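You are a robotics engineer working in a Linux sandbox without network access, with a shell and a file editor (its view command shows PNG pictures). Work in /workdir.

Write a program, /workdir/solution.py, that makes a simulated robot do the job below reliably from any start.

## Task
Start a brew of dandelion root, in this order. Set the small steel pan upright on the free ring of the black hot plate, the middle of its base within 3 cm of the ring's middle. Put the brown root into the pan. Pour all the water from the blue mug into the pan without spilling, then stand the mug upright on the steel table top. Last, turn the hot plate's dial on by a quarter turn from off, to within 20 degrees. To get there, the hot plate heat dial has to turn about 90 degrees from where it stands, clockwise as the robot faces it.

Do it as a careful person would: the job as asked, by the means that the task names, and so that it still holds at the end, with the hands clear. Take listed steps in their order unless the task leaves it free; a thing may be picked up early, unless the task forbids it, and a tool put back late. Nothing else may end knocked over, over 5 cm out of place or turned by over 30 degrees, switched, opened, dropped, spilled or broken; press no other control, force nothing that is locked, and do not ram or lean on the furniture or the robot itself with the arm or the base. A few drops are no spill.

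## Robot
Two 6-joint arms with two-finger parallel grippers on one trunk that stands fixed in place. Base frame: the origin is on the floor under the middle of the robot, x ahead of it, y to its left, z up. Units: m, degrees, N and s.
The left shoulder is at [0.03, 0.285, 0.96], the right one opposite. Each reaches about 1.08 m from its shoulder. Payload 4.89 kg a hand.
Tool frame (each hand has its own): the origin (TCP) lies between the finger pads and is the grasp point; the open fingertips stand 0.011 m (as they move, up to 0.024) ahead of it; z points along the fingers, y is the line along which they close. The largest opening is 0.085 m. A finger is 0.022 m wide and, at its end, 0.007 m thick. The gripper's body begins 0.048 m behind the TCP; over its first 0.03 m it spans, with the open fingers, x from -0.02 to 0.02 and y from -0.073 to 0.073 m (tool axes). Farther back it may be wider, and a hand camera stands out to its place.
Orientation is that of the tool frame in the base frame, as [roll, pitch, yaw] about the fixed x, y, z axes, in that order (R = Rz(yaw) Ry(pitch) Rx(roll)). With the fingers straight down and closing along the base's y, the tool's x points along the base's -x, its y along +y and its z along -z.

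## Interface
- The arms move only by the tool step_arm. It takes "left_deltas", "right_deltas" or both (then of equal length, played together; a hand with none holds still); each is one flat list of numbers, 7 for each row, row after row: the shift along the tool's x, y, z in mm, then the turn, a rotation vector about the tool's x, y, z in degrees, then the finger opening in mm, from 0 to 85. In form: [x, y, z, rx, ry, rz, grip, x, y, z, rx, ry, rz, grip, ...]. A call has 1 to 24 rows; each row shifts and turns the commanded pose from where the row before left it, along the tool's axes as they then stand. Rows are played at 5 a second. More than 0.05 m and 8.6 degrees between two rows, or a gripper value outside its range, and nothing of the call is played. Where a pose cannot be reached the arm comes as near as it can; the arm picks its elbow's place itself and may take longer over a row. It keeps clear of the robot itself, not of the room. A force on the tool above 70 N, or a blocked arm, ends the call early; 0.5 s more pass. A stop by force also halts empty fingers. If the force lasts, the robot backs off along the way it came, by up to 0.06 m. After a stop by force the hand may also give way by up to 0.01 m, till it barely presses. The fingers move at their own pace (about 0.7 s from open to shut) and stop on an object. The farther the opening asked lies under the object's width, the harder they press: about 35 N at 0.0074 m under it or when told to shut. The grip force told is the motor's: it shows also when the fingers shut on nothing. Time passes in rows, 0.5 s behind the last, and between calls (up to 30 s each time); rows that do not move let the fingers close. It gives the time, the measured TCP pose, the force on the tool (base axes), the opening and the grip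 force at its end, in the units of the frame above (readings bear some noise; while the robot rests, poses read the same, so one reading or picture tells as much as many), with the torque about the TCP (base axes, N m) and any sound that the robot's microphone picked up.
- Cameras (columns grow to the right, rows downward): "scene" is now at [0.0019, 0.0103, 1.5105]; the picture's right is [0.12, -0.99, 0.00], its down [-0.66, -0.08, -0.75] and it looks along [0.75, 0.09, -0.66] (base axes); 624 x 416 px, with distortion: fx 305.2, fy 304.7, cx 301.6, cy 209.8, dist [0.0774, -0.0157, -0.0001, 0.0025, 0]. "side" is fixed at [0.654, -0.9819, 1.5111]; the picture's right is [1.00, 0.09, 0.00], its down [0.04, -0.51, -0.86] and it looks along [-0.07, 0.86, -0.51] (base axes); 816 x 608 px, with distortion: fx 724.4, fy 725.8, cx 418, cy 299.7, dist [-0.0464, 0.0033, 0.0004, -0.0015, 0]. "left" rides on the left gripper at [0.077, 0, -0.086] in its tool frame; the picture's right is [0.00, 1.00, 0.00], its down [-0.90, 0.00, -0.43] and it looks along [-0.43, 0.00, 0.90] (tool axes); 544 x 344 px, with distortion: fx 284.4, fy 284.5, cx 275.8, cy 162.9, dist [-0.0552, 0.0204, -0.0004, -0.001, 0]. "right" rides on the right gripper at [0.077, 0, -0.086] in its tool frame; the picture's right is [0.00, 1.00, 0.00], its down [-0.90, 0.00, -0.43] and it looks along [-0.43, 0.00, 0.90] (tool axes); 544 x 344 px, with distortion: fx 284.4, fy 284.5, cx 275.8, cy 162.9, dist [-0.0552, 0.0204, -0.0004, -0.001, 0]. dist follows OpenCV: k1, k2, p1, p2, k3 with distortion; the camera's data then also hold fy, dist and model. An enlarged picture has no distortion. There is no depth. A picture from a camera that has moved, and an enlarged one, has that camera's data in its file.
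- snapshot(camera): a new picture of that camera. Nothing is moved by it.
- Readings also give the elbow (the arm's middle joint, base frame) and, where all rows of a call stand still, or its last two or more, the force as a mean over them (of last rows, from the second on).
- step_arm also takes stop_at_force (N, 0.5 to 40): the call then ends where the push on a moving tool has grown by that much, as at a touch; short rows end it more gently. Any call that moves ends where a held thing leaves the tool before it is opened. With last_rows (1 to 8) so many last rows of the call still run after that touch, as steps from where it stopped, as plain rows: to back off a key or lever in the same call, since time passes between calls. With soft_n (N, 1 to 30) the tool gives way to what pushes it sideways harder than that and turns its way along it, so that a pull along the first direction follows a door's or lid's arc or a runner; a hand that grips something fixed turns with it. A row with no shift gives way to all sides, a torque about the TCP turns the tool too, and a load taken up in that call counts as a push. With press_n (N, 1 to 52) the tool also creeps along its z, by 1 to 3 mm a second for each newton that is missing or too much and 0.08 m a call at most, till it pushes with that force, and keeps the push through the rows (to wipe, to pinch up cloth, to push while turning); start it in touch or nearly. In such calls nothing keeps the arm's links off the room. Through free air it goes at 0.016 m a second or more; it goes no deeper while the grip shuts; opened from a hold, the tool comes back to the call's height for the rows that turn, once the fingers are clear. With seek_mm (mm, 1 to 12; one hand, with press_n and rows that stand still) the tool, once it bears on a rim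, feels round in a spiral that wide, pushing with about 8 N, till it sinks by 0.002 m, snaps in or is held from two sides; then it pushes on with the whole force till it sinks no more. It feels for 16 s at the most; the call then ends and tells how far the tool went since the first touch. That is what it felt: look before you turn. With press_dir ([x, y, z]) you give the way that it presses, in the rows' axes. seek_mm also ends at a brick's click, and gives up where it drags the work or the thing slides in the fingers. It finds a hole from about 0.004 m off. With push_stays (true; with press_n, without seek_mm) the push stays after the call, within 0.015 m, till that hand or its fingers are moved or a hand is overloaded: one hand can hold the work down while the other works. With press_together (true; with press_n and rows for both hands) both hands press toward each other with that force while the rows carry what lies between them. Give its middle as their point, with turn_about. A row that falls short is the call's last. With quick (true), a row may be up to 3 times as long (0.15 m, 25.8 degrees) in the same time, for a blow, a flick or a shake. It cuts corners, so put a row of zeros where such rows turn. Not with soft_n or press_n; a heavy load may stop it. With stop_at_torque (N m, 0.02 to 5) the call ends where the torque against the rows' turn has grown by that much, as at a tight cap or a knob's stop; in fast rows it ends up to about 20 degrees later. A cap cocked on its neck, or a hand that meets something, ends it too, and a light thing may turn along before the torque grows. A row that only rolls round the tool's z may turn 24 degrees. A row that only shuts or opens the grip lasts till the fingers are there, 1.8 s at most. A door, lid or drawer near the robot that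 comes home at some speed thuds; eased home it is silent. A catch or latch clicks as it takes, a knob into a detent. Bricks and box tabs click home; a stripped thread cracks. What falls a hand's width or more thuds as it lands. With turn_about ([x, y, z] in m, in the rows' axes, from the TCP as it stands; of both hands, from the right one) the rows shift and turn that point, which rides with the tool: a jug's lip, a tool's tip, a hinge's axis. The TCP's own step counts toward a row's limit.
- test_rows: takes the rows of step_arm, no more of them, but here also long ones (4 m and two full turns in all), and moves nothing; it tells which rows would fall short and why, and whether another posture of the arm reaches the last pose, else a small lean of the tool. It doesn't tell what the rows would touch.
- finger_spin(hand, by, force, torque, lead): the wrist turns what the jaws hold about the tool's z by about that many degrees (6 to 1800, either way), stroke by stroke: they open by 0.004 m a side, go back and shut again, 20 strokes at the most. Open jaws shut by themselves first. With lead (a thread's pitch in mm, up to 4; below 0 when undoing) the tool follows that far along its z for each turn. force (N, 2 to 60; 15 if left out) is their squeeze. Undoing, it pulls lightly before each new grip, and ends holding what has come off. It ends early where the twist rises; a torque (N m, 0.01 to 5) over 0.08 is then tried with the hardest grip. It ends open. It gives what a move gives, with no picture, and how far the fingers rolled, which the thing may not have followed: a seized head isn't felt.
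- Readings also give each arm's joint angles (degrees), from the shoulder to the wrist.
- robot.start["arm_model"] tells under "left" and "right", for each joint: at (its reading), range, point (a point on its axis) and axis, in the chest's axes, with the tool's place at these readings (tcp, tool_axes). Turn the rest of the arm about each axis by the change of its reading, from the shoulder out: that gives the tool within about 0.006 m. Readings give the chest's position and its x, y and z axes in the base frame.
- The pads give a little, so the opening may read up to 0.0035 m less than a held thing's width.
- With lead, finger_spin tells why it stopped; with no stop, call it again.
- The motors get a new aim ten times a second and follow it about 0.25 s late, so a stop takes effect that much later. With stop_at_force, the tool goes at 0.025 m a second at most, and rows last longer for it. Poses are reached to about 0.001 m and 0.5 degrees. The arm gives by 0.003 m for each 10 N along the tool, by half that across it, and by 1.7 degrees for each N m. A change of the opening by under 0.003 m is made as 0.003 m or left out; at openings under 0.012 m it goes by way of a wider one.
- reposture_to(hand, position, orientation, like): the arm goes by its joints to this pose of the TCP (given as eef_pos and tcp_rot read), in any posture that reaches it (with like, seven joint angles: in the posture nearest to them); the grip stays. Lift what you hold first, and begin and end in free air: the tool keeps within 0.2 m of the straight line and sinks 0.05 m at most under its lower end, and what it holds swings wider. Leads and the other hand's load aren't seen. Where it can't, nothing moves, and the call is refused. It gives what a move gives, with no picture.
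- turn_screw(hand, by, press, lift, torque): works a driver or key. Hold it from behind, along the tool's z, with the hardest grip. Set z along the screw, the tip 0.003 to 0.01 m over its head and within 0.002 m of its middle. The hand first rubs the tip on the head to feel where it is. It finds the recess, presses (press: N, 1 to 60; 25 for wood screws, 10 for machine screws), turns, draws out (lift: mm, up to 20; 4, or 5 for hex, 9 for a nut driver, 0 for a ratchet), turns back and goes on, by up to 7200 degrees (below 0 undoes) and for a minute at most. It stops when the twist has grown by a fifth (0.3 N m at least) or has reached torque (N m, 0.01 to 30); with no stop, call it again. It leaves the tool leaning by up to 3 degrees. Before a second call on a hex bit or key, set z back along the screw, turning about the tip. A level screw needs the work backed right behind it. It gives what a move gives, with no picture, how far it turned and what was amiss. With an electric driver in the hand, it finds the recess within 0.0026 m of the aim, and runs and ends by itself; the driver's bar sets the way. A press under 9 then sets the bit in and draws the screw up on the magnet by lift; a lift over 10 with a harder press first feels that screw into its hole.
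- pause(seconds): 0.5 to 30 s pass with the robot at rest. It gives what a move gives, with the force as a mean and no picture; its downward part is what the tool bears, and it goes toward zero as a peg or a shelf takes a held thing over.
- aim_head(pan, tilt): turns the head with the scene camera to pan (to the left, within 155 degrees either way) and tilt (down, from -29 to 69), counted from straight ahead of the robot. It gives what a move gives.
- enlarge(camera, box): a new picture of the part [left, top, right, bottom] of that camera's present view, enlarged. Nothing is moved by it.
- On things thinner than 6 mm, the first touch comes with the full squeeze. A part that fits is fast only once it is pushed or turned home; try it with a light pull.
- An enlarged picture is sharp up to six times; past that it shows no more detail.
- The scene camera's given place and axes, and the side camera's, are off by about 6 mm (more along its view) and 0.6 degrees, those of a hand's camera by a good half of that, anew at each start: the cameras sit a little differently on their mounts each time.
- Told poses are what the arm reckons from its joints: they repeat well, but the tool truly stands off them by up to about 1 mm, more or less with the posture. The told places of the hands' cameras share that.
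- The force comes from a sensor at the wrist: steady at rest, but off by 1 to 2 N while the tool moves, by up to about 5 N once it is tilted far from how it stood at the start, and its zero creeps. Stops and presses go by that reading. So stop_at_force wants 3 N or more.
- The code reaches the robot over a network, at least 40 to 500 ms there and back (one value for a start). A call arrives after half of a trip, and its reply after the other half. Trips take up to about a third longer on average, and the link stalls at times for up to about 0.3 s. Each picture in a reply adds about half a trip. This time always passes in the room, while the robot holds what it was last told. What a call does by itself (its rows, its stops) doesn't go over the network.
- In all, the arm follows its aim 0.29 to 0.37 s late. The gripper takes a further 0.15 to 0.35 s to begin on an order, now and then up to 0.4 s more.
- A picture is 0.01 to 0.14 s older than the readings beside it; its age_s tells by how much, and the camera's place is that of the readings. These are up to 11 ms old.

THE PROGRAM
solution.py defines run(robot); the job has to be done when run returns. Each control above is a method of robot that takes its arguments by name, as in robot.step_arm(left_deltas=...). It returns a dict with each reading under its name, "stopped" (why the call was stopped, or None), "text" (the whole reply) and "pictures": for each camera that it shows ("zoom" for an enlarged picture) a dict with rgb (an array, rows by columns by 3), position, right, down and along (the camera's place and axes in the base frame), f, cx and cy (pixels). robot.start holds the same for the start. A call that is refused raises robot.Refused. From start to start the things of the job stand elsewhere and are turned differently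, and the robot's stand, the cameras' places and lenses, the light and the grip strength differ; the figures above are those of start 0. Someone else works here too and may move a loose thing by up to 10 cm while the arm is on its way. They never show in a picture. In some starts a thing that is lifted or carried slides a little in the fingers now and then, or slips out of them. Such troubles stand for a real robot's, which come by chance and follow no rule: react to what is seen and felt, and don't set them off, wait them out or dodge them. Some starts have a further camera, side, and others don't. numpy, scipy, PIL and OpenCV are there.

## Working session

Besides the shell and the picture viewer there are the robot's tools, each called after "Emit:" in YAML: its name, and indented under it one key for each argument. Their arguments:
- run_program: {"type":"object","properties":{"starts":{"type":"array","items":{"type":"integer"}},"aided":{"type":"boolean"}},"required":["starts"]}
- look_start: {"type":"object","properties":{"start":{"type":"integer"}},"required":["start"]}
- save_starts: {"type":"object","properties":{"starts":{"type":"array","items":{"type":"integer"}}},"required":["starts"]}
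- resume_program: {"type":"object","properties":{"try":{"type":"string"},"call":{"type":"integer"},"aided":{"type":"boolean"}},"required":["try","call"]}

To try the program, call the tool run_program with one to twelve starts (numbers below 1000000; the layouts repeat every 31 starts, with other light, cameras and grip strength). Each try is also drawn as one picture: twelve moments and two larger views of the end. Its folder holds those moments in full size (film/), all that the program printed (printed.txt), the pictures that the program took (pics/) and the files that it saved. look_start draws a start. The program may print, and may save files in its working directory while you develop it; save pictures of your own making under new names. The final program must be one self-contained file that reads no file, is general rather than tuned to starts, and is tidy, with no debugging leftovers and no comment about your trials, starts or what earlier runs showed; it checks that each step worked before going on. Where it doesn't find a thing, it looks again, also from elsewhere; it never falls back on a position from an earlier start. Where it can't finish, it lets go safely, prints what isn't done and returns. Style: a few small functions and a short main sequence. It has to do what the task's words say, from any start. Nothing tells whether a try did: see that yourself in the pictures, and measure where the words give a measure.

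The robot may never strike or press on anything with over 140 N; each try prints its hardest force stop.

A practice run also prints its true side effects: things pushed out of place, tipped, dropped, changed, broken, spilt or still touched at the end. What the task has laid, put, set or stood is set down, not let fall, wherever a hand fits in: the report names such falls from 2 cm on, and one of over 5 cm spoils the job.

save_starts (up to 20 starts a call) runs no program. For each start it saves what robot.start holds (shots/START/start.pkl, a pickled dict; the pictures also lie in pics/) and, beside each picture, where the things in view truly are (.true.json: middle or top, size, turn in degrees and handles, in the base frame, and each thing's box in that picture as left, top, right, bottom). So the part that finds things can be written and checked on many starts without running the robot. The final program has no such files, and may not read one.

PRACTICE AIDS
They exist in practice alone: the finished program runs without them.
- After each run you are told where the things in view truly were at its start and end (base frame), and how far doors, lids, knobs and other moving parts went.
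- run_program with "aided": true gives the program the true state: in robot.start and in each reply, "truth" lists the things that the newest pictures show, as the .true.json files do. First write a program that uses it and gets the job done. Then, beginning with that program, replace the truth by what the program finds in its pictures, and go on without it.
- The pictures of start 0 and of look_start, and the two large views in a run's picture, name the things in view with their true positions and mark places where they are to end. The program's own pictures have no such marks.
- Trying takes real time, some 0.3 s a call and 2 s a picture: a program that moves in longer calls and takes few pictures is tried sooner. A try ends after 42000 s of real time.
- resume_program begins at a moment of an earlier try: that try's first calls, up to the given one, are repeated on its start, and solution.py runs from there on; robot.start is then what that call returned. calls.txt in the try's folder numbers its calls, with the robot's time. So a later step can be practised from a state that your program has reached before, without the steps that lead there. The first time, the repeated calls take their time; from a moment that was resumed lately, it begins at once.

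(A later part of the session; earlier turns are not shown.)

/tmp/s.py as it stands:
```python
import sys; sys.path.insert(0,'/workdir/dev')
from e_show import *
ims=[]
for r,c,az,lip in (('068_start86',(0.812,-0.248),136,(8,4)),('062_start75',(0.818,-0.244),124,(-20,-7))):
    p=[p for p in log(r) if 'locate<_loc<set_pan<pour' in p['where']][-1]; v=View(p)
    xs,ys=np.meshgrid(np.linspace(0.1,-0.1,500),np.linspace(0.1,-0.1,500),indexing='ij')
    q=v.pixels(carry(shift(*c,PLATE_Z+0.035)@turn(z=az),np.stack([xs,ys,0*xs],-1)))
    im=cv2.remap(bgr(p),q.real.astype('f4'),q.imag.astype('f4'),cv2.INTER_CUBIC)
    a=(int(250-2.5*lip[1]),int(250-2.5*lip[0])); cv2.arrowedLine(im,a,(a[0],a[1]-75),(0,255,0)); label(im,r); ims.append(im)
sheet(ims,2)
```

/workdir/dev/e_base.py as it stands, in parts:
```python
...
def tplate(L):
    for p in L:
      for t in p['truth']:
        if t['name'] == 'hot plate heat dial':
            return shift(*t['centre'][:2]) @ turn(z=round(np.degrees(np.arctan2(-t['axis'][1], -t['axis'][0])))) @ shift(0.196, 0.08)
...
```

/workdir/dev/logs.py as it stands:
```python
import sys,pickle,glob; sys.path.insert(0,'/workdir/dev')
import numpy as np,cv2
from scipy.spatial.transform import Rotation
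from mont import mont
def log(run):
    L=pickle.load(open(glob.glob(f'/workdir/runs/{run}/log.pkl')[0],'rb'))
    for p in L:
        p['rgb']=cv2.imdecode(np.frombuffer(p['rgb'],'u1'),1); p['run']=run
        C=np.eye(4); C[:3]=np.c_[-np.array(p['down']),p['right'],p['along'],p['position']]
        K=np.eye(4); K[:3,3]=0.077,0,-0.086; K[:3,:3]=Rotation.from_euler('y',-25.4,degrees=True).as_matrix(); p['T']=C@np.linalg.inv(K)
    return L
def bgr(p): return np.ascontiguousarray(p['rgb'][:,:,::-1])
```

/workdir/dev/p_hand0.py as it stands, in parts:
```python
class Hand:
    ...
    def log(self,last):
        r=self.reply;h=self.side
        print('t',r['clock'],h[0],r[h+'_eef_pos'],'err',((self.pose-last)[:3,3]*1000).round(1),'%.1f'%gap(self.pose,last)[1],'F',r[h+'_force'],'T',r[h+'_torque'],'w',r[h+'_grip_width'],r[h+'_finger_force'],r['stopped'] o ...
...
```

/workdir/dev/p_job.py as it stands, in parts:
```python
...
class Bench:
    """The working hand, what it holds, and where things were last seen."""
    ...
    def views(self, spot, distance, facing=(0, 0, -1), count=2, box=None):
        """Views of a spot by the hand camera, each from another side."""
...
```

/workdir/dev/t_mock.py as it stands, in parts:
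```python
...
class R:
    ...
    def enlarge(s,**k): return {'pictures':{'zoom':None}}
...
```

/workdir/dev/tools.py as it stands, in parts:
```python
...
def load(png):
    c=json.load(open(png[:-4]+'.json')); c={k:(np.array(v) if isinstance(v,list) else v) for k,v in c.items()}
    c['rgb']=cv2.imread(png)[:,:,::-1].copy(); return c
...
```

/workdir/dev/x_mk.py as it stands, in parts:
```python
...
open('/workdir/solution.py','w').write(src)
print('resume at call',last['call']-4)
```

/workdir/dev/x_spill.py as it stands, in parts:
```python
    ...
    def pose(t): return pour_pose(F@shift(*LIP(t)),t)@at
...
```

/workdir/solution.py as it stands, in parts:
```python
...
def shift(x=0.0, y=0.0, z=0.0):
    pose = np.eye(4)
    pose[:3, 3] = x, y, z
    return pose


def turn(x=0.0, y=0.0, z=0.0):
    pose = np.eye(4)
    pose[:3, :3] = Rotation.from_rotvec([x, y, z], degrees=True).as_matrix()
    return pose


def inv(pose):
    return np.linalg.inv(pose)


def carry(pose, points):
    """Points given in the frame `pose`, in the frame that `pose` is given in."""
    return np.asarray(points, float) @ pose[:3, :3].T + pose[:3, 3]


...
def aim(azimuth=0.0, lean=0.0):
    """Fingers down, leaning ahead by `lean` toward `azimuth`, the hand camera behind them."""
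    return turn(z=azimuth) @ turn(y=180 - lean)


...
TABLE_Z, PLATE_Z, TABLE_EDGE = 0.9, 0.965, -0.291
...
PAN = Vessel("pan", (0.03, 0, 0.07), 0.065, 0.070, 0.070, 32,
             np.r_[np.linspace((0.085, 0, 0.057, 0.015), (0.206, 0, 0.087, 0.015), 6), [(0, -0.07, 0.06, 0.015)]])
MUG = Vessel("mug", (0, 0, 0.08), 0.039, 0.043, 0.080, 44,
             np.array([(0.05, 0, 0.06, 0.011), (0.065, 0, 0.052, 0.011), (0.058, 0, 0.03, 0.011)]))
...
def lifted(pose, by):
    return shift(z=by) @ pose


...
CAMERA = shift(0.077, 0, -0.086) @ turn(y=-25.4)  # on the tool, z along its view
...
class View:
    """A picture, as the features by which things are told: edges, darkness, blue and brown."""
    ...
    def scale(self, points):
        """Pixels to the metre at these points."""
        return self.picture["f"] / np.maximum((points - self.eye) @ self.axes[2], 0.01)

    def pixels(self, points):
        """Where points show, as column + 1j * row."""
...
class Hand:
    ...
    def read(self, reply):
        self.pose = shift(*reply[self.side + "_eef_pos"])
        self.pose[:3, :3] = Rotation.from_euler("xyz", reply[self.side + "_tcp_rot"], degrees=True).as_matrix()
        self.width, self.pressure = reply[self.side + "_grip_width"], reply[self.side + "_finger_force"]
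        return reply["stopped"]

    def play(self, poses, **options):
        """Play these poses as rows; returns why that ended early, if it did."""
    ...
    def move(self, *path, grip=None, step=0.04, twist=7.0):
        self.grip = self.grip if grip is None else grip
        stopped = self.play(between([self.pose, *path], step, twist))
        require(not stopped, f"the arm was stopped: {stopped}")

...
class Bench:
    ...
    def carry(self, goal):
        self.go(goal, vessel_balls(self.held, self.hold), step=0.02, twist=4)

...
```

View /workdir/runs/121_start134/film.png

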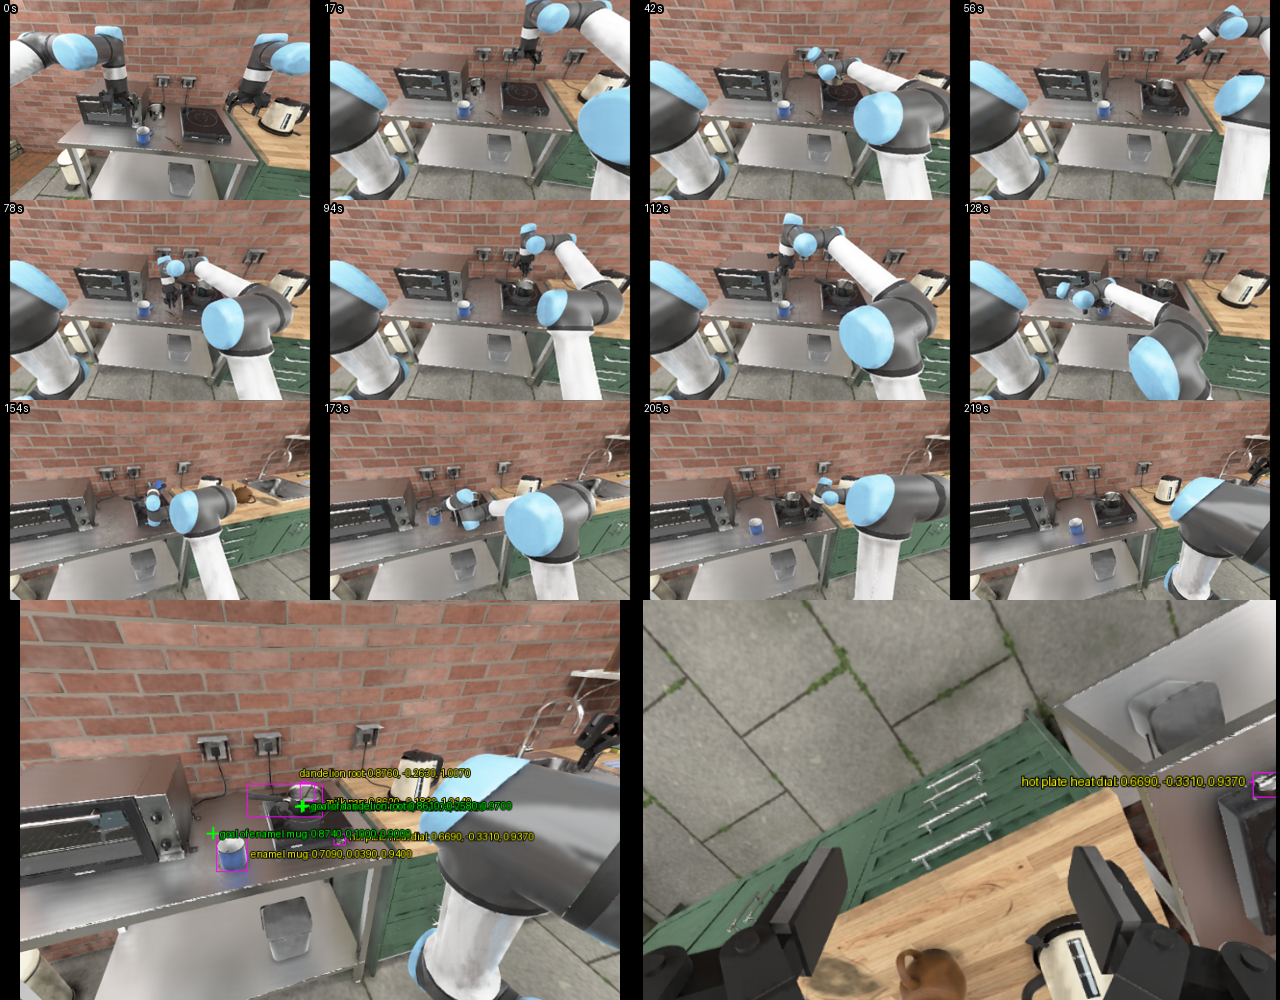

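```bash
cd /workdir/dev && python e_lip2.py '121*' '112*'; cat mk_look.py | head -30
```

```text
121 105 lip -17 -22 root -8 21 h-173 ph-171 cl 38 40 42 44 47 49
121 110 lip -4 27 root -11 -21 h-9 ph-48 cl 42 46 49 53 56 60
121 119 lip -11 25 root -24 -15 h-2 ph95 cl 39 40 41 42 43 48
121 122 lip -27 19 root 0 -22 h-179 ph-158 cl 45 42 42 42 41 41
121 124 lip -17 22 root 0 -19 h178 ph-28 cl 41 41 41 42 42 43
121 129 lip -23 30 root -3 -25 h10 ph-30 cl 65 62 58 54 50 47
121 130 lip -12 19 root 10 -15 h178 ph118 cl 36 34 34 35 36 36
121 133 lip -7 29 root -11 -18 h150 ph90 cl 24 33 43 53 62 72
121 134 lip -16 28 root -12 -18 h0 ph-29 cl 47 47 47 47 47 47
121 140 lip -16 -21 root -8 20 h-169 ph-18 cl 32 35 39 42 46 49
121 145 lip -22 -17 root -15 23 h15 ph-156 cl 27 32 37 43 48 53
121 153 lip -17 16 root 4 -18 h-167 ph-136 cl 48 43 39 34 30 25
112 103 lip -22 15 root 0 -17 h9 ph-18 cl 43 39 35 32 29 25
112 105 lip -22 23 root -13 -24 h0 ph-50 cl 48 47 47 47 47 47
112 110 lip -16 20 root -4 -21 h2 ph-37 cl 44 43 43 42 41 40
112 112 lip -21 -25 root -12 25 h0 ph-8 cl 50 50 50 50 50 50
112 113 lip -17 11 root -14 -21 h-8 ph109 cl 26 29 32 35 38 41
112 114 lip -24 -16 root -15 22 h7 ph-9 cl 31 34 36 39 41 44
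112 115 lip -24 22 root -8 -23 h0 ph-28 cl 46 46 45 45 45 44
112 116 lip -17 22 root -8 -10 h-3 ph108 cl 30 32 33 34 35 36
112 117 lip -18 24 root -13 -31 h0 ph101 cl 55 55 55 55 55 56
112 118 lip -27 -15 root -17 27 h-7 ph-173 cl 49 46 43 40 38 35
112 120 lip -21 20 root -9 -25 h-5 ph145 cl 40 42 44 46 47 49
# usage: python dev/mk_look.py RUN -> solution.py that looks round the pan (resume after the mug was stood)
import sys; sys.path.insert(0,'/workdir/dev')
from e_base import *
L=log(sys.argv[1]); T=tplate(L)
src=''.join(open('/workdir/dev/%s.py'%p).read() for p in('p_core','p_plan','p_see','p_job'))
src+='''
def NOTE(*a): pass
def run(robot):
    b=Bench(robot); b.plate=np.array(%r)
    b.hand,b.idle=list(b.hands.values())[::1 if b.plate[1,3]>0 else -1]
    b.places['pan']=b.plate@shift(z=PLATE_Z); b.places['mug']=b.plate@shift(-0.17,0.28,TABLE_Z)
    ims=[]
    for v in b.views(carry(b.plate,(0,0,PLATE_Z)),0.36,count=4):
        xs,ys=np.meshgrid(np.linspace(0.22,-0.22,440),np.linspace(0.22,-0.22,440),indexing='ij')
        q=v.pixels(carry(shift(*b.plate[:2,3],PLATE_Z)@turn(z=%s),np.stack([xs,ys,0*xs],-1)))
        im=cv2.remap(v.picture['rgb'][:,:,::-1].copy(),q.real.astype('f4'),q.imag.astype('f4'),cv2.INTER_CUBIC)
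        im=(255*(im/255.)**0.6).astype('u1'); cv2.circle(im,(220,220),65,(0,255,0)); ims.append(im)
    ims+=[ims[0]*0]*(4-len(ims))
    cv2.imwrite('look.png',np.vstack([np.hstack(ims[:2]),np.hstack(ims[2:])]))
'''%(T.tolist(),sys.argv[2])
open('/workdir/solution.py','w').write(src)
print([p['call'] for p in L if 'locate<stand_mug' in p['where']])
```

```bash
cd /workdir && python -c "
import pickle; C=pickle.load(open('dev/lip.pkl','rb')); print(C['121_start134'][0])"; python dev/mk_look.py 121_start134 121; cat runs/121_start134/calls.txt | sed -n '60,90p' | tr '\n' ';'
```

```text
121.84238857679614
[]
60 127.5 s step_arm;61 133.2 s step_arm;62 137.0 s step_arm;63 138.6 s aim_head;64 138.8 s enlarge;65 139.3 s snapshot;66 141.6 s step_arm;67 145.7 s step_arm;68 149.6 s step_arm;69 151.3 s pause;70 154.0 s step_arm;71 157.2 s pause;72 157.5 s snapshot;73 163.7 s step_arm;74 166.2 s step_arm;75 171.9 s step_arm;76 173.3 s step_arm;77 173.6 s snapshot;78 175.8 s step_arm;79 178.0 s step_arm;80 179.7 s step_arm;81 181.5 s step_arm;82 183.9 s step_arm;83 184.2 s snapshot;84 187.5 s step_arm;85 187.8 s enlarge;86 190.8 s step_arm;87 194.3 s step_arm;88 196.2 s step_arm;89 197.3 s step_arm;90 199.5 s step_arm;
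```

Emit:
resume_program:
  try: "121_start134"
  call: 83

```text
start 134: the program ran to its end; ended at 204 s after 7 calls; force stops 0; side effects: spilled 18 ml or g; something was spilt; picture: runs/122_start134/film.png
truly, at the start (base frame, m): milk pan middle [0.887, 0.096, 0.949], turned 180.0 degrees; hot plate top [0.865, -0.25, 0.965], turned -90.0 degrees; dandelion root middle [0.654, -0.039, 0.908], turned -135.0 degrees; enamel mug middle [0.657, 0.141, 0.94], turned -71.0 degrees; cooking table top top [0.874, 0.1, 0.9], turned -90.0 degrees; hot plate heat dial middle [0.669, -0.33, 0.937], turned to 210.0 degrees (shut 210.0, open 0.0); mini oven temperature dial middle [0.733, 0.219, 1.092], turned to -0.0 degrees (shut 0.0, open 270.0); mini oven timer dial middle [0.733, 0.219, 0.994], turned to -0.0 degrees (shut 0.0, open 270.0); hot plate middle [0.845, -0.25, 0.932], turned -90.0 degrees; mini oven door middle [0.747, 0.439, 1.043], turned to -0.0 degrees (shut 0.0, open 88.0)
truly, at the end (base frame, m): milk pan middle [0.862, -0.182, 1.014], turned 92.0 degrees; hot plate top [0.865, -0.25, 0.965], turned -90.0 degrees; dandelion root middle [0.884, -0.258, 1.013], turned 122.0 degrees; pan top [0.861, -0.257, 0.97], turned 92.0 degrees; enamel mug middle [0.709, 0.039, 0.94], turned 26.0 degrees; cooking table top top [0.874, 0.1, 0.9], turned -90.0 degrees; hot plate heat dial middle [0.669, -0.33, 0.937], turned to 210.0 degrees (shut 210.0, open 0.0); hot plate middle [0.845, -0.25, 0.932], turned -90.0 degrees; hot plate plug middle [1.188, -0.17, 1.12], turned -90.0 degrees; hot plate cord middle [1.131, -0.186, 0.952]
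truly, parts that move: hot plate heat dial turns from 210 (shut) to 0 (open) degrees: 210 at the start, 210 to 210 on the way, 210 at the end; mini oven temperature dial turns from 0 (shut) to 270 (open) degrees: -0 at the start, -0 to -0 on the way, -0 at the end; mini oven timer dial turns from 0 (shut) to 270 (open) degrees: -0 at the start, -0 to -0 on the way, -0 at the end; mini oven door turns from 0 (shut) to 88 (open) degrees: -0 at the start, -0 to -0 on the way, -0 at the end; kettle lid turns from 0 (shut) to 82 (open) degrees: -0 at the start, -0 to -0 on the way, -0 at the end
```

```bash
cd /workdir && ls runs/122_start134
```

```text
calls.txt
film
film.png
look.png
pics
printed.txt
solution.py
```

View /workdir/runs/122_start134/look.png

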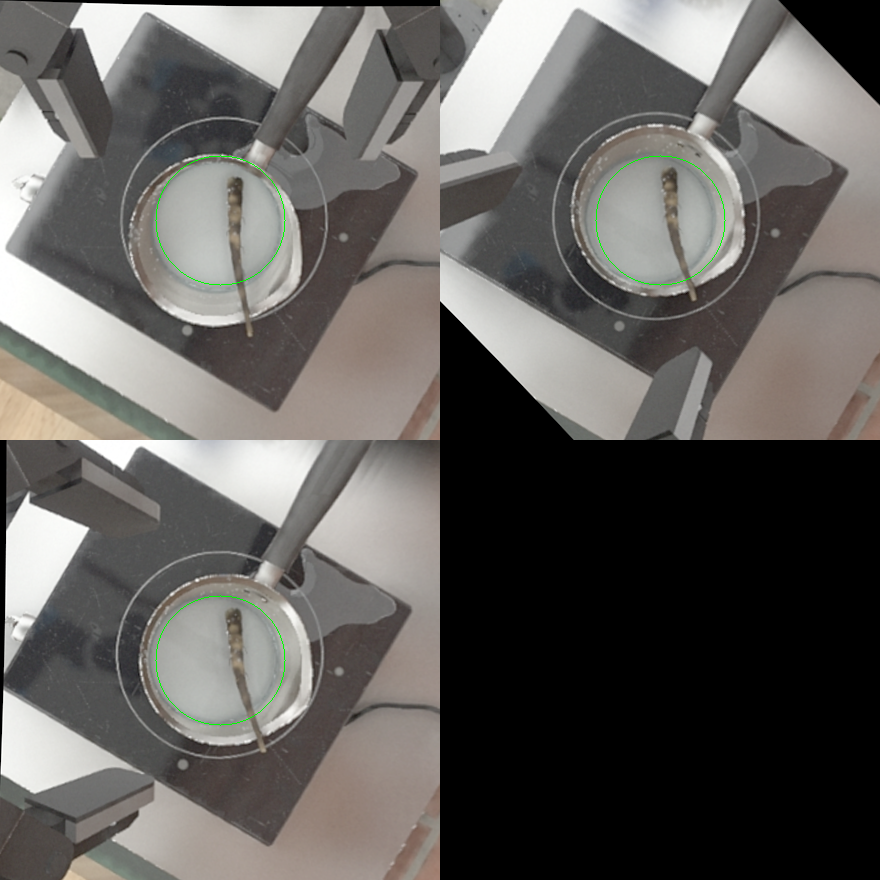

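```bash
cd /workdir && ls runs/122_start134/film; python -c "
import json,glob
for f in sorted(glob.glob('runs/122_start134/pics/*.json'))[:3]: print(f)
import pickle
L=pickle.load(open('runs/121_start134/log.pkl','rb')); print([(p['call'],p['cam'],p['where'][:25]) for p in L][-9:])
"; ls runs/122_start134/pics | head; printf 'def run(robot):\n    pass\n' > solution.py
```

```text
00_0s.png
01_17s.png
02_42s.png
03_56s.png
04_68s.png
05_84s.png
06_106s.png
07_119s.png
08_137s.png
09_154s.png
10_184s.png
11_204s.png
runs/122_start134/pics/107_right.json
runs/122_start134/pics/109_right.json
runs/122_start134/pics/113_right.json
[(54, 'right', 'view<views<locate<_loc<ta'), (56, 'right', 'view<confirm<pinch<take_m'), (64, 'zoom', 'glance<take_mug<pour_wate'), (65, 'right', 'view<check_mug<pour_water'), (72, 'right', 'view<check_mug<pour_water'), (77, 'right', 'view<check_mug<stand<stan'), (83, 'right', 'view<views<locate<_loc<st'), (85, 'zoom', 'view<views<read_dial<turn'), (99, 'zoom', 'view<views<read_dial<turn')]
107_right.json
107_right.png
109_right.json
109_right.png
113_right.json
113_right.png
115_right.json
115_right.png
```

Emit:
resume_program:
  try: "121_start134"
  call: 68

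```text
start 134: the program ran to its end; ended at 150 s after 0 calls; force stops 0; side effects: mug tipped; spilled 10 ml or g; mug is still touched; something was spilt; picture: runs/123_start134/film.png
truly, at the start (base frame, m): milk pan middle [0.887, 0.096, 0.949], turned 180.0 degrees; hot plate top [0.865, -0.25, 0.965], turned -90.0 degrees; dandelion root middle [0.654, -0.039, 0.908], turned -135.0 degrees; enamel mug middle [0.657, 0.141, 0.94], turned -71.0 degrees; cooking table top top [0.874, 0.1, 0.9], turned -90.0 degrees; hot plate heat dial middle [0.669, -0.33, 0.937], turned to 210.0 degrees (shut 210.0, open 0.0); mini oven temperature dial middle [0.733, 0.219, 1.092], turned to -0.0 degrees (shut 0.0, open 270.0); mini oven timer dial middle [0.733, 0.219, 0.994], turned to -0.0 degrees (shut 0.0, open 270.0); hot plate middle [0.845, -0.25, 0.932], turned -90.0 degrees; mini oven door middle [0.747, 0.439, 1.043], turned to -0.0 degrees (shut 0.0, open 88.0)
truly, at the end (base frame, m): milk pan middle [0.862, -0.182, 1.014], turned 92.0 degrees; hot plate top [0.865, -0.25, 0.965], turned -90.0 degrees; dandelion root middle [0.884, -0.258, 1.013], turned 122.0 degrees; pan top [0.861, -0.257, 0.97], turned 92.0 degrees; enamel mug middle [0.88, -0.314, 1.091], turned 40.0 degrees; cooking table top top [0.874, 0.1, 0.9], turned -90.0 degrees; hot plate heat dial middle [0.669, -0.33, 0.937], turned to 210.0 degrees (shut 210.0, open 0.0); hot plate middle [0.845, -0.25, 0.932], turned -90.0 degrees; hot plate plug middle [1.188, -0.17, 1.12], turned -90.0 degrees; hot plate cord middle [1.131, -0.186, 0.952]
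truly, parts that move: hot plate heat dial turns from 210 (shut) to 0 (open) degrees: 210 at the start, 210 to 210 on the way, 210 at the end; mini oven temperature dial turns from 0 (shut) to 270 (open) degrees: -0 at the start, -0 to -0 on the way, -0 at the end; mini oven timer dial turns from 0 (shut) to 270 (open) degrees: -0 at the start, -0 to -0 on the way, -0 at the end; mini oven door turns from 0 (shut) to 88 (open) degrees: -0 at the start, -0 to -0 on the way, -0 at the end; kettle lid turns from 0 (shut) to 82 (open) degrees: -0 at the start, -0 to -0 on the way, -0 at the end
```

```bash
cd /workdir && ls runs/122_start134/pics runs/123_start134/pics runs/123_start134 | head -30; cat runs/123_start134/calls.txt | tail -3; cat > /tmp/s.py <<'E'
def run(robot):
    print(list(robot.start['pictures']) if robot.start.get('pictures') else None)
    for cam in ('side',):
        try:
            p=robot.snapshot(camera=cam)['pictures'][cam]; print(p['position'],p['along'])
        except robot.Refused as e: print(e)
    print({k:v for k,v in robot.start.items() if 'eef' in k or 'rot' in k or 'head' in k})
E
cp /tmp/s.py solution.py
```

```text
runs/122_start134/pics:
107_right.json
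107_right.png
109_right.json
109_right.png
113_right.json
113_right.png
115_right.json
115_right.png

runs/123_start134:
calls.txt
film
film.png
printed.txt
solution.py
66 141.6 s step_arm
67 145.7 s step_arm
68 149.6 s step_armls: cannot access 'runs/123_start134/pics': No such file or directory
```

Emit:
resume_program:
  try: "121_start134"
  call: 67

```text
start 134: the program ran to its end; ended at 146 s after 1 calls; force stops 0; side effects: mug is still touched; picture: runs/124_start134/film.png
truly, at the start (base frame, m): milk pan middle [0.887, 0.096, 0.949], turned 180.0 degrees; hot plate top [0.865, -0.25, 0.965], turned -90.0 degrees; dandelion root middle [0.654, -0.039, 0.908], turned -135.0 degrees; enamel mug middle [0.657, 0.141, 0.94], turned -71.0 degrees; cooking table top top [0.874, 0.1, 0.9], turned -90.0 degrees; hot plate heat dial middle [0.669, -0.33, 0.937], turned to 210.0 degrees (shut 210.0, open 0.0); mini oven temperature dial middle [0.733, 0.219, 1.092], turned to -0.0 degrees (shut 0.0, open 270.0); mini oven timer dial middle [0.733, 0.219, 0.994], turned to -0.0 degrees (shut 0.0, open 270.0); hot plate middle [0.845, -0.25, 0.932], turned -90.0 degrees; mini oven door middle [0.747, 0.439, 1.043], turned to -0.0 degrees (shut 0.0, open 88.0)
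truly, at the end (base frame, m): milk pan middle [0.862, -0.182, 1.014], turned 92.0 degrees; dandelion root middle [0.884, -0.258, 1.013], turned 122.0 degrees; pan top [0.861, -0.257, 0.97], turned 92.0 degrees; enamel mug middle [0.884, -0.322, 1.107], turned 51.0 degrees; cooking table top top [0.874, 0.1, 0.9], turned -90.0 degrees; hot plate heat dial middle [0.669, -0.33, 0.937], turned to 210.0 degrees (shut 210.0, open 0.0); hot plate middle [0.845, -0.25, 0.932], turned -90.0 degrees; hot plate plug middle [1.188, -0.17, 1.12], turned -90.0 degrees; hot plate cord middle [1.131, -0.186, 0.952]; kettle lid middle [0.881, -0.755, 1.125], turned to -0.0 degrees (shut 0.0, open 82.0)
truly, parts that move: hot plate heat dial turns from 210 (shut) to 0 (open) degrees: 210 at the start, 210 to 210 on the way, 210 at the end; mini oven temperature dial turns from 0 (shut) to 270 (open) degrees: -0 at the start, -0 to -0 on the way, -0 at the end; mini oven timer dial turns from 0 (shut) to 270 (open) degrees: -0 at the start, -0 to -0 on the way, -0 at the end; mini oven door turns from 0 (shut) to 88 (open) degrees: -0 at the start, -0 to -0 on the way, -0 at the end; kettle lid turns from 0 (shut) to 82 (open) degrees: -0 at the start, -0 to -0 on the way, -0 at the end
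None
[ 0.2221 -0.9251  1.4259] [ 0.3879  0.8055 -0.448 ]
{'left_eef_pos': [0.3005, 0.7004, 1.3199], 'left_tcp_rot': [179.9, 0.2, -150.0], 'right_eef_pos': [0.893, -0.3408, 1.1544], 'right_tcp_rot': [-155.1, 35.3, -106.3], 'head pan, tilt': [-16.7, 31.4]}
```

```bash
cd /workdir && cat > dev/x_mk3.py <<'E'
# usage: python dev/x_mk3.py RUN 'body' ; resume at the call after the lead-in (5 before the 2nd check_mug)
import sys; sys.path.insert(0,'/workdir/dev')
from e_base import *
L=log(sys.argv[1]); P=[p for p in L if 'check_mug<pour_water' in p['where']]; last=P[1]; T=tplate(L)
src=''.join(open('/workdir/dev/%s.py'%p).read() for p in('p_core','p_plan','p_see','p_job'))
src+='''
def NOTE(*a): pass
from scipy.optimize import least_squares
T1=np.array(%r); PANXY=%r; PLATE=np.array(%r)
def ppose(tilt,back=0.019,high=0.018):
    slope = np.radians(np.clip(tilt, 1, 90))
    rise = high + np.cos(slope) * min(MUG.height, (PAN.rim - back) / np.sin(slope))
    return shift(-back, 0, PAN.height + rise) @ turn(y=tilt) @ shift(-MUG.rim, 0, -MUG.height)
OLD0=ppose(30); OLD1=ppose(115)
def setup(robot):
    side='left' if robot.start['left_grip_width']<0.03 else 'right'
    hand=Hand(robot,side); hand.grip=0; other=Hand(robot,'left' if side=='right' else 'right')
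    def frame(p): return shift(p[0],p[1],PLATE_Z)@turn(z=p[2])
    def res(p): return ((frame(p)@OLD1@inv(OLD0)@inv(frame(p))@hand.pose-T1)[:3]*(0.1,0.1,0.1,1)).ravel()
    s=min((least_squares(res,[*hand.pose[:2,3],a]) for a in (0,120,240)),key=lambda s:s.cost)
    F=frame(s.x); G=frame([*PANXY,s.x[2]]); F=F@shift(y=carry(inv(F),PANXY+[0])[1]+Y0); H=inv(F@OLD0)@hand.pose
    return hand,other,F,G,H
ims=[]
def watch(other,G,az,slant=55,dist=0.33):
    cam=G@shift(z=0.06)@aim(az+180,slant)@shift(z=-dist); goal=cam@inv(CAMERA)
    other.move(lifted(goal,0.2),goal,grip=85)
def snap(robot,other,n):
    for k in range(n):
        r=robot.snapshot(camera=other.side); im=r['pictures'][other.side]['rgb'][0:300,110:440,::-1]
        im=(255*(cv2.resize(im,None,fx=1.25,fy=1.25)/255.)**0.8).astype('u1'); cv2.putText(im,'%%.2f'%%r.get('clock',0),(5,15),0,0.5,(0,255,0)); ims.append(im)
def save():
    a=ims+[ims[0]*0]*(-len(ims)%%3); cv2.imwrite('look.png',np.vstack([np.hstack(a[k:k+3]) for k in range(0,len(a),3)]))
Y0=%r
def run(robot):
    hand,other,F,G,H=setup(robot); P=lambda t,back=0.019,high=0.018,y=0: F@shift(y=y)@ppose(t,back,high)@H
    tip=lambda a,b,n,**k: hand.play([P(t,**k) for t in np.linspace(a,b,n+1)[1:]])
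'''%(last["T"].tolist(),[t['top'][:2] for p in L for t in p['truth'] if t['name']=='pan' and p['call']<=last['call']][-1],T.tolist(),float(os.environ.get("Y0",0.025)))
src+=''.join('    '+l+'\n' for l in sys.argv[2].split('\n'))
open('/workdir/solution.py','w').write(src)
print('resume at call',last['call']-5)
E
Y0=0.028 python dev/x_mk3.py 121_start134 "watch(other,G,15,50); tip(30,83.1,15); snap(robot,other,6); save()"
```

```text
resume at call 67
```

Emit:
resume_program:
  try: "121_start134"
  call: 67

```text
start 134: the program crashed; ended at 151 s after 1 calls; force stops 0; side effects: mug is still touched; picture: runs/125_start134/film.png
truly, at the start (base frame, m): milk pan middle [0.887, 0.096, 0.949], turned 180.0 degrees; hot plate top [0.865, -0.25, 0.965], turned -90.0 degrees; dandelion root middle [0.654, -0.039, 0.908], turned -135.0 degrees; enamel mug middle [0.657, 0.141, 0.94], turned -71.0 degrees; cooking table top top [0.874, 0.1, 0.9], turned -90.0 degrees; hot plate heat dial middle [0.669, -0.33, 0.937], turned to 210.0 degrees (shut 210.0, open 0.0); mini oven temperature dial middle [0.733, 0.219, 1.092], turned to -0.0 degrees (shut 0.0, open 270.0); mini oven timer dial middle [0.733, 0.219, 0.994], turned to -0.0 degrees (shut 0.0, open 270.0); hot plate middle [0.845, -0.25, 0.932], turned -90.0 degrees; mini oven door middle [0.747, 0.439, 1.043], turned to -0.0 degrees (shut 0.0, open 88.0)
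truly, at the end (base frame, m): milk pan middle [0.862, -0.182, 1.014], turned 92.0 degrees; dandelion root middle [0.884, -0.258, 1.013], turned 122.0 degrees; pan top [0.861, -0.257, 0.97], turned 92.0 degrees; enamel mug middle [0.884, -0.322, 1.107], turned 51.0 degrees; cooking table top top [0.874, 0.1, 0.9], turned -90.0 degrees; hot plate heat dial middle [0.669, -0.33, 0.937], turned to 210.0 degrees (shut 210.0, open 0.0); hot plate middle [0.845, -0.25, 0.932], turned -90.0 degrees; hot plate plug middle [1.188, -0.17, 1.12], turned -90.0 degrees; hot plate cord middle [1.131, -0.186, 0.952]; mini oven temperature dial middle [0.733, 0.219, 1.092], turned to -0.0 degrees (shut 0.0, open 270.0); kettle lid middle [0.881, -0.755, 1.125], turned to -0.0 degrees (shut 0.0, open 82.0); mini oven timer dial middle [0.733, 0.219, 0.994], turned to -0.0 degrees (shut 0.0, open 270.0)
truly, parts that move: hot plate heat dial turns from 210 (shut) to 0 (open) degrees: 210 at the start, 210 to 210 on the way, 210 at the end; mini oven temperature dial turns from 0 (shut) to 270 (open) degrees: -0 at the start, -0 to -0 on the way, -0 at the end; mini oven timer dial turns from 0 (shut) to 270 (open) degrees: -0 at the start, -0 to -0 on the way, -0 at the end; mini oven door turns from 0 (shut) to 88 (open) degrees: -0 at the start, -0 to -0 on the way, -0 at the end; kettle lid turns from 0 (shut) to 82 (open) degrees: -0 at the start, -0 to -0 on the way, -0 at the end
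Traceback (most recent call last):
  File "solution.py", line 1175, in run
    watch(other,G,15,50); tip(30,83.1,15); snap(robot,other,6); save()
    ~~~~~^^^^^^^^^^^^^^^
  File "solution.py", line 1164, in watch
    other.move(lifted(goal,0.2),goal,grip=85)
    ~~~~~~~~~~^^^^^^^^^^^^^^^^^^^^^^^^^^^^^^^
  File "solution.py", line 771, in move
    require(not stopped, f"the arm was stopped: {stopped}")
    ~~~~~~~^^^^^^^^^^^^^^^^^^^^^^^^^^^^^^^^^^^^^^^^^^^^^^^^
  File "solution.py", line 741, in require
    raise Trouble(otherwise)
<run_path>.Trouble: the arm was stopped: it fell short
```

```bash
cd /workdir && python - <<'E'
s=open('dev/x_mk3.py').read()
a=s.index('def watch('); b=s.index('def snap(')
s=s[:a]+'''def watch(robot,other,G,az,slant=55,dist=0.4):
    b=Bench(robot); b.plate=PLATE; b.hands[other.side]=b.hand=other; b.idle=[h for k,h in b.hands.items() if k!=other.side][0]
    b.places['pan']=G
    next(b.views(carry(G,(0,0,0.06)),dist,(G@aim(az+180,slant))[:3,2]))
'''+s[b:]
s=s.replace("r=robot.snapshot(camera=other.side); im=r['pictures'][other.side]['rgb'][0:300,110:440,::-1]","r=robot.enlarge(camera=other.side,box=[166,63,386,263]); im=r['pictures']['zoom']['rgb'][:,:,::-1]")
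s=s.replace("cv2.resize(im,None,fx=1.25,fy=1.25)","cv2.resize(im,(420,382),interpolation=cv2.INTER_AREA)")
open('dev/x_mk3.py','w').write(s)
E
Y0=0.028 python dev/x_mk3.py 121_start134 "watch(robot,other,G,10,55); tip(30,83.1,15); snap(robot,other,6); save()"
```

```text
resume at call 67
```

Emit:
resume_program:
  try: "121_start134"
  call: 67

```text
start 134: the program ran to its end; ended at 158 s after 9 calls; force stops 0; side effects: mug tipped; mug is still touched; picture: runs/126_start134/film.png
truly, at the start (base frame, m): milk pan middle [0.887, 0.096, 0.949], turned 180.0 degrees; hot plate top [0.865, -0.25, 0.965], turned -90.0 degrees; dandelion root middle [0.654, -0.039, 0.908], turned -135.0 degrees; enamel mug middle [0.657, 0.141, 0.94], turned -71.0 degrees; cooking table top top [0.874, 0.1, 0.9], turned -90.0 degrees; hot plate heat dial middle [0.669, -0.33, 0.937], turned to 210.0 degrees (shut 210.0, open 0.0); mini oven temperature dial middle [0.733, 0.219, 1.092], turned to -0.0 degrees (shut 0.0, open 270.0); mini oven timer dial middle [0.733, 0.219, 0.994], turned to -0.0 degrees (shut 0.0, open 270.0); hot plate middle [0.845, -0.25, 0.932], turned -90.0 degrees; mini oven door middle [0.747, 0.439, 1.043], turned to -0.0 degrees (shut 0.0, open 88.0)
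truly, at the end (base frame, m): milk pan middle [0.862, -0.182, 1.014], turned 92.0 degrees; dandelion root middle [0.884, -0.258, 1.013], turned 122.0 degrees; enamel mug middle [0.88, -0.314, 1.09], turned 40.0 degrees; cooking table top top [0.874, 0.1, 0.9], turned -90.0 degrees; hot plate heat dial middle [0.669, -0.33, 0.937], turned to 210.0 degrees (shut 210.0, open 0.0); hot plate middle [0.845, -0.25, 0.932], turned -90.0 degrees; hot plate plug middle [1.188, -0.17, 1.12], turned -90.0 degrees; hot plate cord middle [1.131, -0.186, 0.952]; mini oven temperature dial middle [0.733, 0.219, 1.092], turned to -0.0 degrees (shut 0.0, open 270.0); mini oven timer dial middle [0.733, 0.219, 0.994], turned to -0.0 degrees (shut 0.0, open 270.0)
truly, parts that move: hot plate heat dial turns from 210 (shut) to 0 (open) degrees: 210 at the start, 210 to 210 on the way, 210 at the end; mini oven temperature dial turns from 0 (shut) to 270 (open) degrees: -0 at the start, -0 to -0 on the way, -0 at the end; mini oven timer dial turns from 0 (shut) to 270 (open) degrees: -0 at the start, -0 to -0 on the way, -0 at the end; mini oven door turns from 0 (shut) to 88 (open) degrees: -0 at the start, -0 to -0 on the way, -0 at the end; kettle lid turns from 0 (shut) to 82 (open) degrees: -0 at the start, -0 to -0 on the way, -0 at the end
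```

```bash
cd /workdir; ls runs/126_start134; cat runs/126_start134/calls.txt | tail -10
```

```text
calls.txt
film
film.png
look.png
pics
printed.txt
solution.py
67 145.7 s step_arm
68 151.5 s step_arm
69 151.7 s snapshot
70 155.8 s step_arm
71 156.0 s enlarge
72 156.4 s enlarge
73 156.8 s enlarge
74 157.2 s enlarge
75 157.6 s enlarge
76 158.0 s enlarge
```

View /workdir/runs/126_start134/look.png

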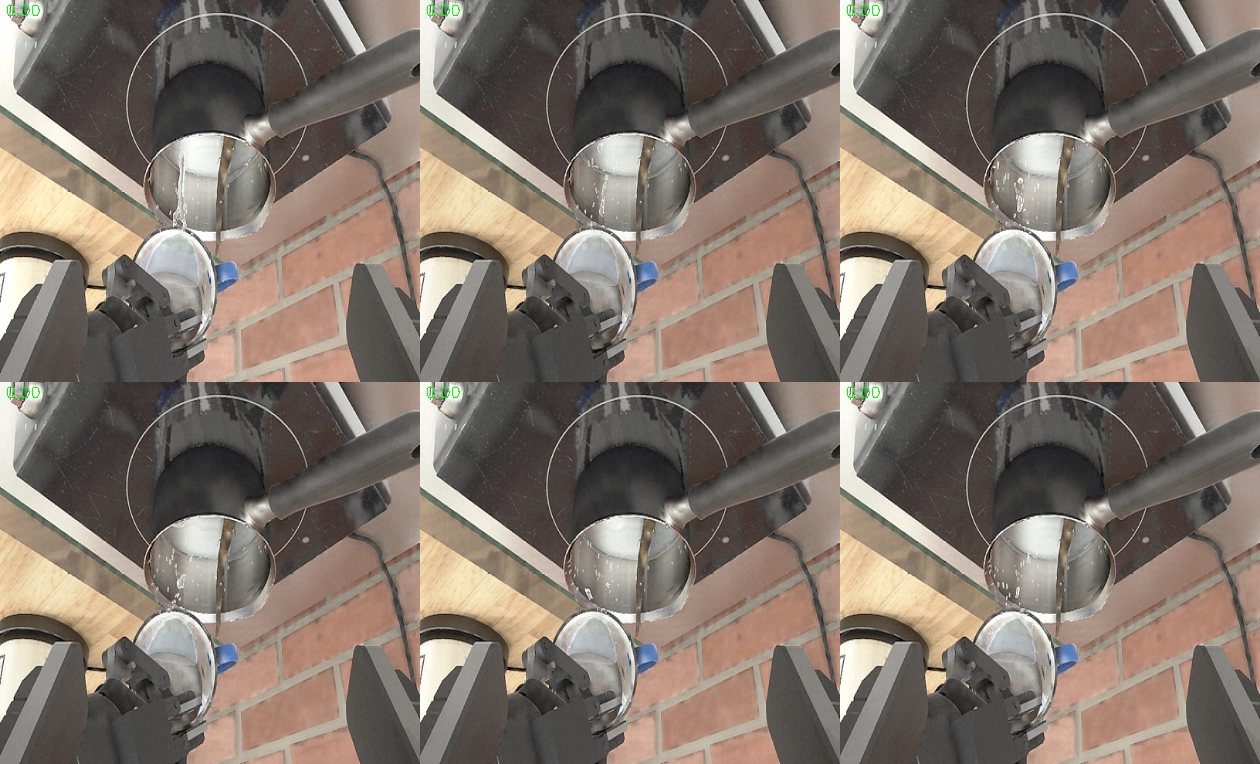

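```bash
cd /workdir && Y0=0.028 python dev/x_mk3.py 121_start134 "tip(30,83.1,15); robot.pause(seconds=1); tip(83.1,115,9); robot.pause(seconds=2)"
```

```text
resume at call 67
```

Emit:
resume_program:
  try: "121_start134"
  call: 67

```text
start 134: the program ran to its end; ended at 157 s after 4 calls; force stops 0; side effects: mug tipped; mug is still touched; picture: runs/127_start134/film.png
truly, at the start (base frame, m): milk pan middle [0.887, 0.096, 0.949], turned 180.0 degrees; hot plate top [0.865, -0.25, 0.965], turned -90.0 degrees; dandelion root middle [0.654, -0.039, 0.908], turned -135.0 degrees; enamel mug middle [0.657, 0.141, 0.94], turned -71.0 degrees; cooking table top top [0.874, 0.1, 0.9], turned -90.0 degrees; hot plate heat dial middle [0.669, -0.33, 0.937], turned to 210.0 degrees (shut 210.0, open 0.0); mini oven temperature dial middle [0.733, 0.219, 1.092], turned to -0.0 degrees (shut 0.0, open 270.0); mini oven timer dial middle [0.733, 0.219, 0.994], turned to -0.0 degrees (shut 0.0, open 270.0); hot plate middle [0.845, -0.25, 0.932], turned -90.0 degrees; mini oven door middle [0.747, 0.439, 1.043], turned to -0.0 degrees (shut 0.0, open 88.0)
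truly, at the end (base frame, m): milk pan middle [0.862, -0.182, 1.014], turned 92.0 degrees; hot plate top [0.865, -0.25, 0.965], turned -90.0 degrees; dandelion root middle [0.873, -0.262, 1.006], turned 123.0 degrees; pan top [0.861, -0.257, 0.97], turned 92.0 degrees; enamel mug middle [0.867, -0.294, 1.102], turned 29.0 degrees; cooking table top top [0.874, 0.1, 0.9], turned -90.0 degrees; hot plate heat dial middle [0.669, -0.33, 0.937], turned to 210.0 degrees (shut 210.0, open 0.0); hot plate middle [0.845, -0.25, 0.932], turned -90.0 degrees; hot plate cord middle [1.131, -0.186, 0.952]; hot plate plug middle [1.188, -0.17, 1.12], turned -90.0 degrees
truly, parts that move: hot plate heat dial turns from 210 (shut) to 0 (open) degrees: 210 at the start, 210 to 210 on the way, 210 at the end; mini oven temperature dial turns from 0 (shut) to 270 (open) degrees: -0 at the start, -0 to -0 on the way, -0 at the end; mini oven timer dial turns from 0 (shut) to 270 (open) degrees: -0 at the start, -0 to -0 on the way, -0 at the end; mini oven door turns from 0 (shut) to 88 (open) degrees: -0 at the start, -0 to -0 on the way, -0 at the end; kettle lid turns from 0 (shut) to 82 (open) degrees: -0 at the start, -0 to -0 on the way, -0 at the end
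```

```bash
cd /workdir && python - <<'E'
src=''.join(open('/workdir/dev/%s.py'%p).read() for p in('p_core','p_plan','p_see'))
src+='''
def run(robot):
    ims=[]
    def zoom(cam,box):
        im=robot.enlarge(camera=cam,box=box)['pictures']['zoom']['rgb'][:,:,::-1]
        ims.append((255*(cv2.resize(im,(560,420),interpolation=cv2.INTER_AREA)/255.)**0.6).astype('u1'))
    for k in range(2): zoom('scene',[302-62,210-48,302+46,210+33])
    sv=View(robot.snapshot(camera='side')['pictures']['side']); q=np.array([0.87,-0.23,1.01]); c=sv.pixels(q); h=0.16*sv.scale(q)
    zoom('side',[int(c.real-h),int(c.imag-h*.75),int(c.real+h),int(c.imag+h*.75)])
    zoom('scene',[302-62,210-48,302+46,210+33])
    cv2.imwrite('look.png',np.vstack([np.hstack(ims[:2]),np.hstack(ims[2:])]))
'''
open('solution.py','w').write(src)
E
```

```text
(no output)
```

Emit:
resume_program:
  try: "121_start134"
  call: 68

```text
start 134: the program ran to its end; ended at 152 s after 5 calls; force stops 0; side effects: mug tipped; spilled 13 ml or g; mug is still touched; something was spilt; picture: runs/128_start134/film.png
truly, at the start (base frame, m): milk pan middle [0.887, 0.096, 0.949], turned 180.0 degrees; hot plate top [0.865, -0.25, 0.965], turned -90.0 degrees; dandelion root middle [0.654, -0.039, 0.908], turned -135.0 degrees; enamel mug middle [0.657, 0.141, 0.94], turned -71.0 degrees; cooking table top top [0.874, 0.1, 0.9], turned -90.0 degrees; hot plate heat dial middle [0.669, -0.33, 0.937], turned to 210.0 degrees (shut 210.0, open 0.0); mini oven temperature dial middle [0.733, 0.219, 1.092], turned to -0.0 degrees (shut 0.0, open 270.0); mini oven timer dial middle [0.733, 0.219, 0.994], turned to -0.0 degrees (shut 0.0, open 270.0); hot plate middle [0.845,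 -0.25, 0.932], turned -90.0 degrees; mini oven door middle [0.747, 0.439, 1.043], turned to -0.0 degrees (shut 0.0, open 88.0)
truly, at the end (base frame, m): milk pan middle [0.862, -0.182, 1.014], turned 92.0 degrees; dandelion root middle [0.884, -0.258, 1.013], turned 122.0 degrees; enamel mug middle [0.88, -0.314, 1.091], turned 40.0 degrees; cooking table top top [0.874, 0.1, 0.9], turned -90.0 degrees; hot plate heat dial middle [0.669, -0.33, 0.937], turned to 210.0 degrees (shut 210.0, open 0.0); hot plate middle [0.845, -0.25, 0.932], turned -90.0 degrees; hot plate plug middle [1.188, -0.17, 1.12], turned -90.0 degrees; hot plate cord middle [1.131, -0.186, 0.952]
truly, parts that move: hot plate heat dial turns from 210 (shut) to 0 (open) degrees: 210 at the start, 210 to 210 on the way, 210 at the end; mini oven temperature dial turns from 0 (shut) to 270 (open) degrees: -0 at the start, -0 to -0 on the way, -0 at the end; mini oven timer dial turns from 0 (shut) to 270 (open) degrees: -0 at the start, -0 to -0 on the way, -0 at the end; mini oven door turns from 0 (shut) to 88 (open) degrees: -0 at the start, -0 to -0 on the way, -0 at the end
```

View /workdir/runs/128_start134/look.png

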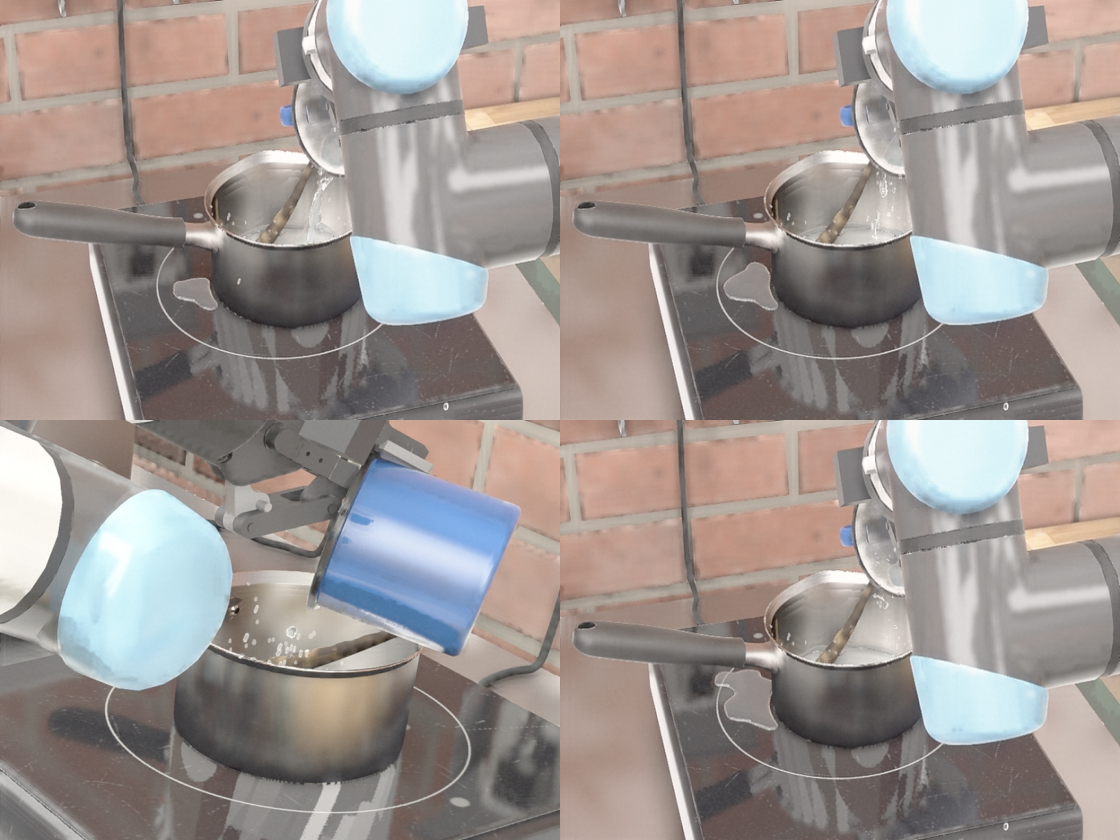

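```bash
cd /workdir/dev && python e_lip2.py '094*' | cut -c1-70; ls ../runs | grep -v "^0[0-6]\|^079\|^094\|^112\|^121" | tr '\n' ' '
```

```text
094 102 lip -14 16 root -7 -14 h-36 ph118 cl 6 9 21 32 44 56
094 103 lip -20 17 root -14 -21 h125 ph-33 cl 16 1 17 34 50 66
094 104 lip -23 17 root -14 -22 h-6 ph115 cl 33 36 38 41 43 45
094 105 lip -18 -20 root -5 23 h179 ph-169 cl 44 44 44 44 43 43
094 106 lip -24 21 root -22 -14 h-23 ph-20 cl 16 23 32 40 48 56
094 107 lip -25 26 root -5 -22 h7 ph170 cl 56 53 51 48 46 43
094 108 lip -16 22 root -24 -20 h-27 ph-48 cl 23 32 41 50 60 69
094 109 lip -23 -24 root 0 26 h165 ph-18 cl 64 59 54 49 45 40
094 110 lip -18 19 root -5 -18 h133 ph-25 cl 18 1 16 30 45 60
094 111 lip -13 16 root -2 -19 h174 ph114 cl 31 32 34 36 38 40
094 90 lip -15 -28 root -9 16 h9 ph-10 cl 36 39 42 46 49 52
094 98 lip -22 15 root -3 -15 h174 ph114 cl 27 27 29 31 33 35
070_start86 071_start86 072_start86 073_start86 074_start86 075_start86 076_start86 077_start86 078_start86 080_start90 081_start98 082_start98 083_start98 084_start98 085_start98 086_start90 087_start90 088_start90 089_start90 090_start90 091_start90 092_start90 093_start90 095_start110 096_start110 097_start110 098_start110 099_start110 100_start110 101_start110 102_start110 103_start110 104_start110 105_start110 106_start90 107_start110 108_start105 109_start105 110_start105 111_start105 113_start103 114_start110 115_start110 116_start105 117_start110 118_start105 119_start110 120_start105 122_start134 123_start134 124_start134 125_start134 126_start134 127_start134 128_start134 
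```

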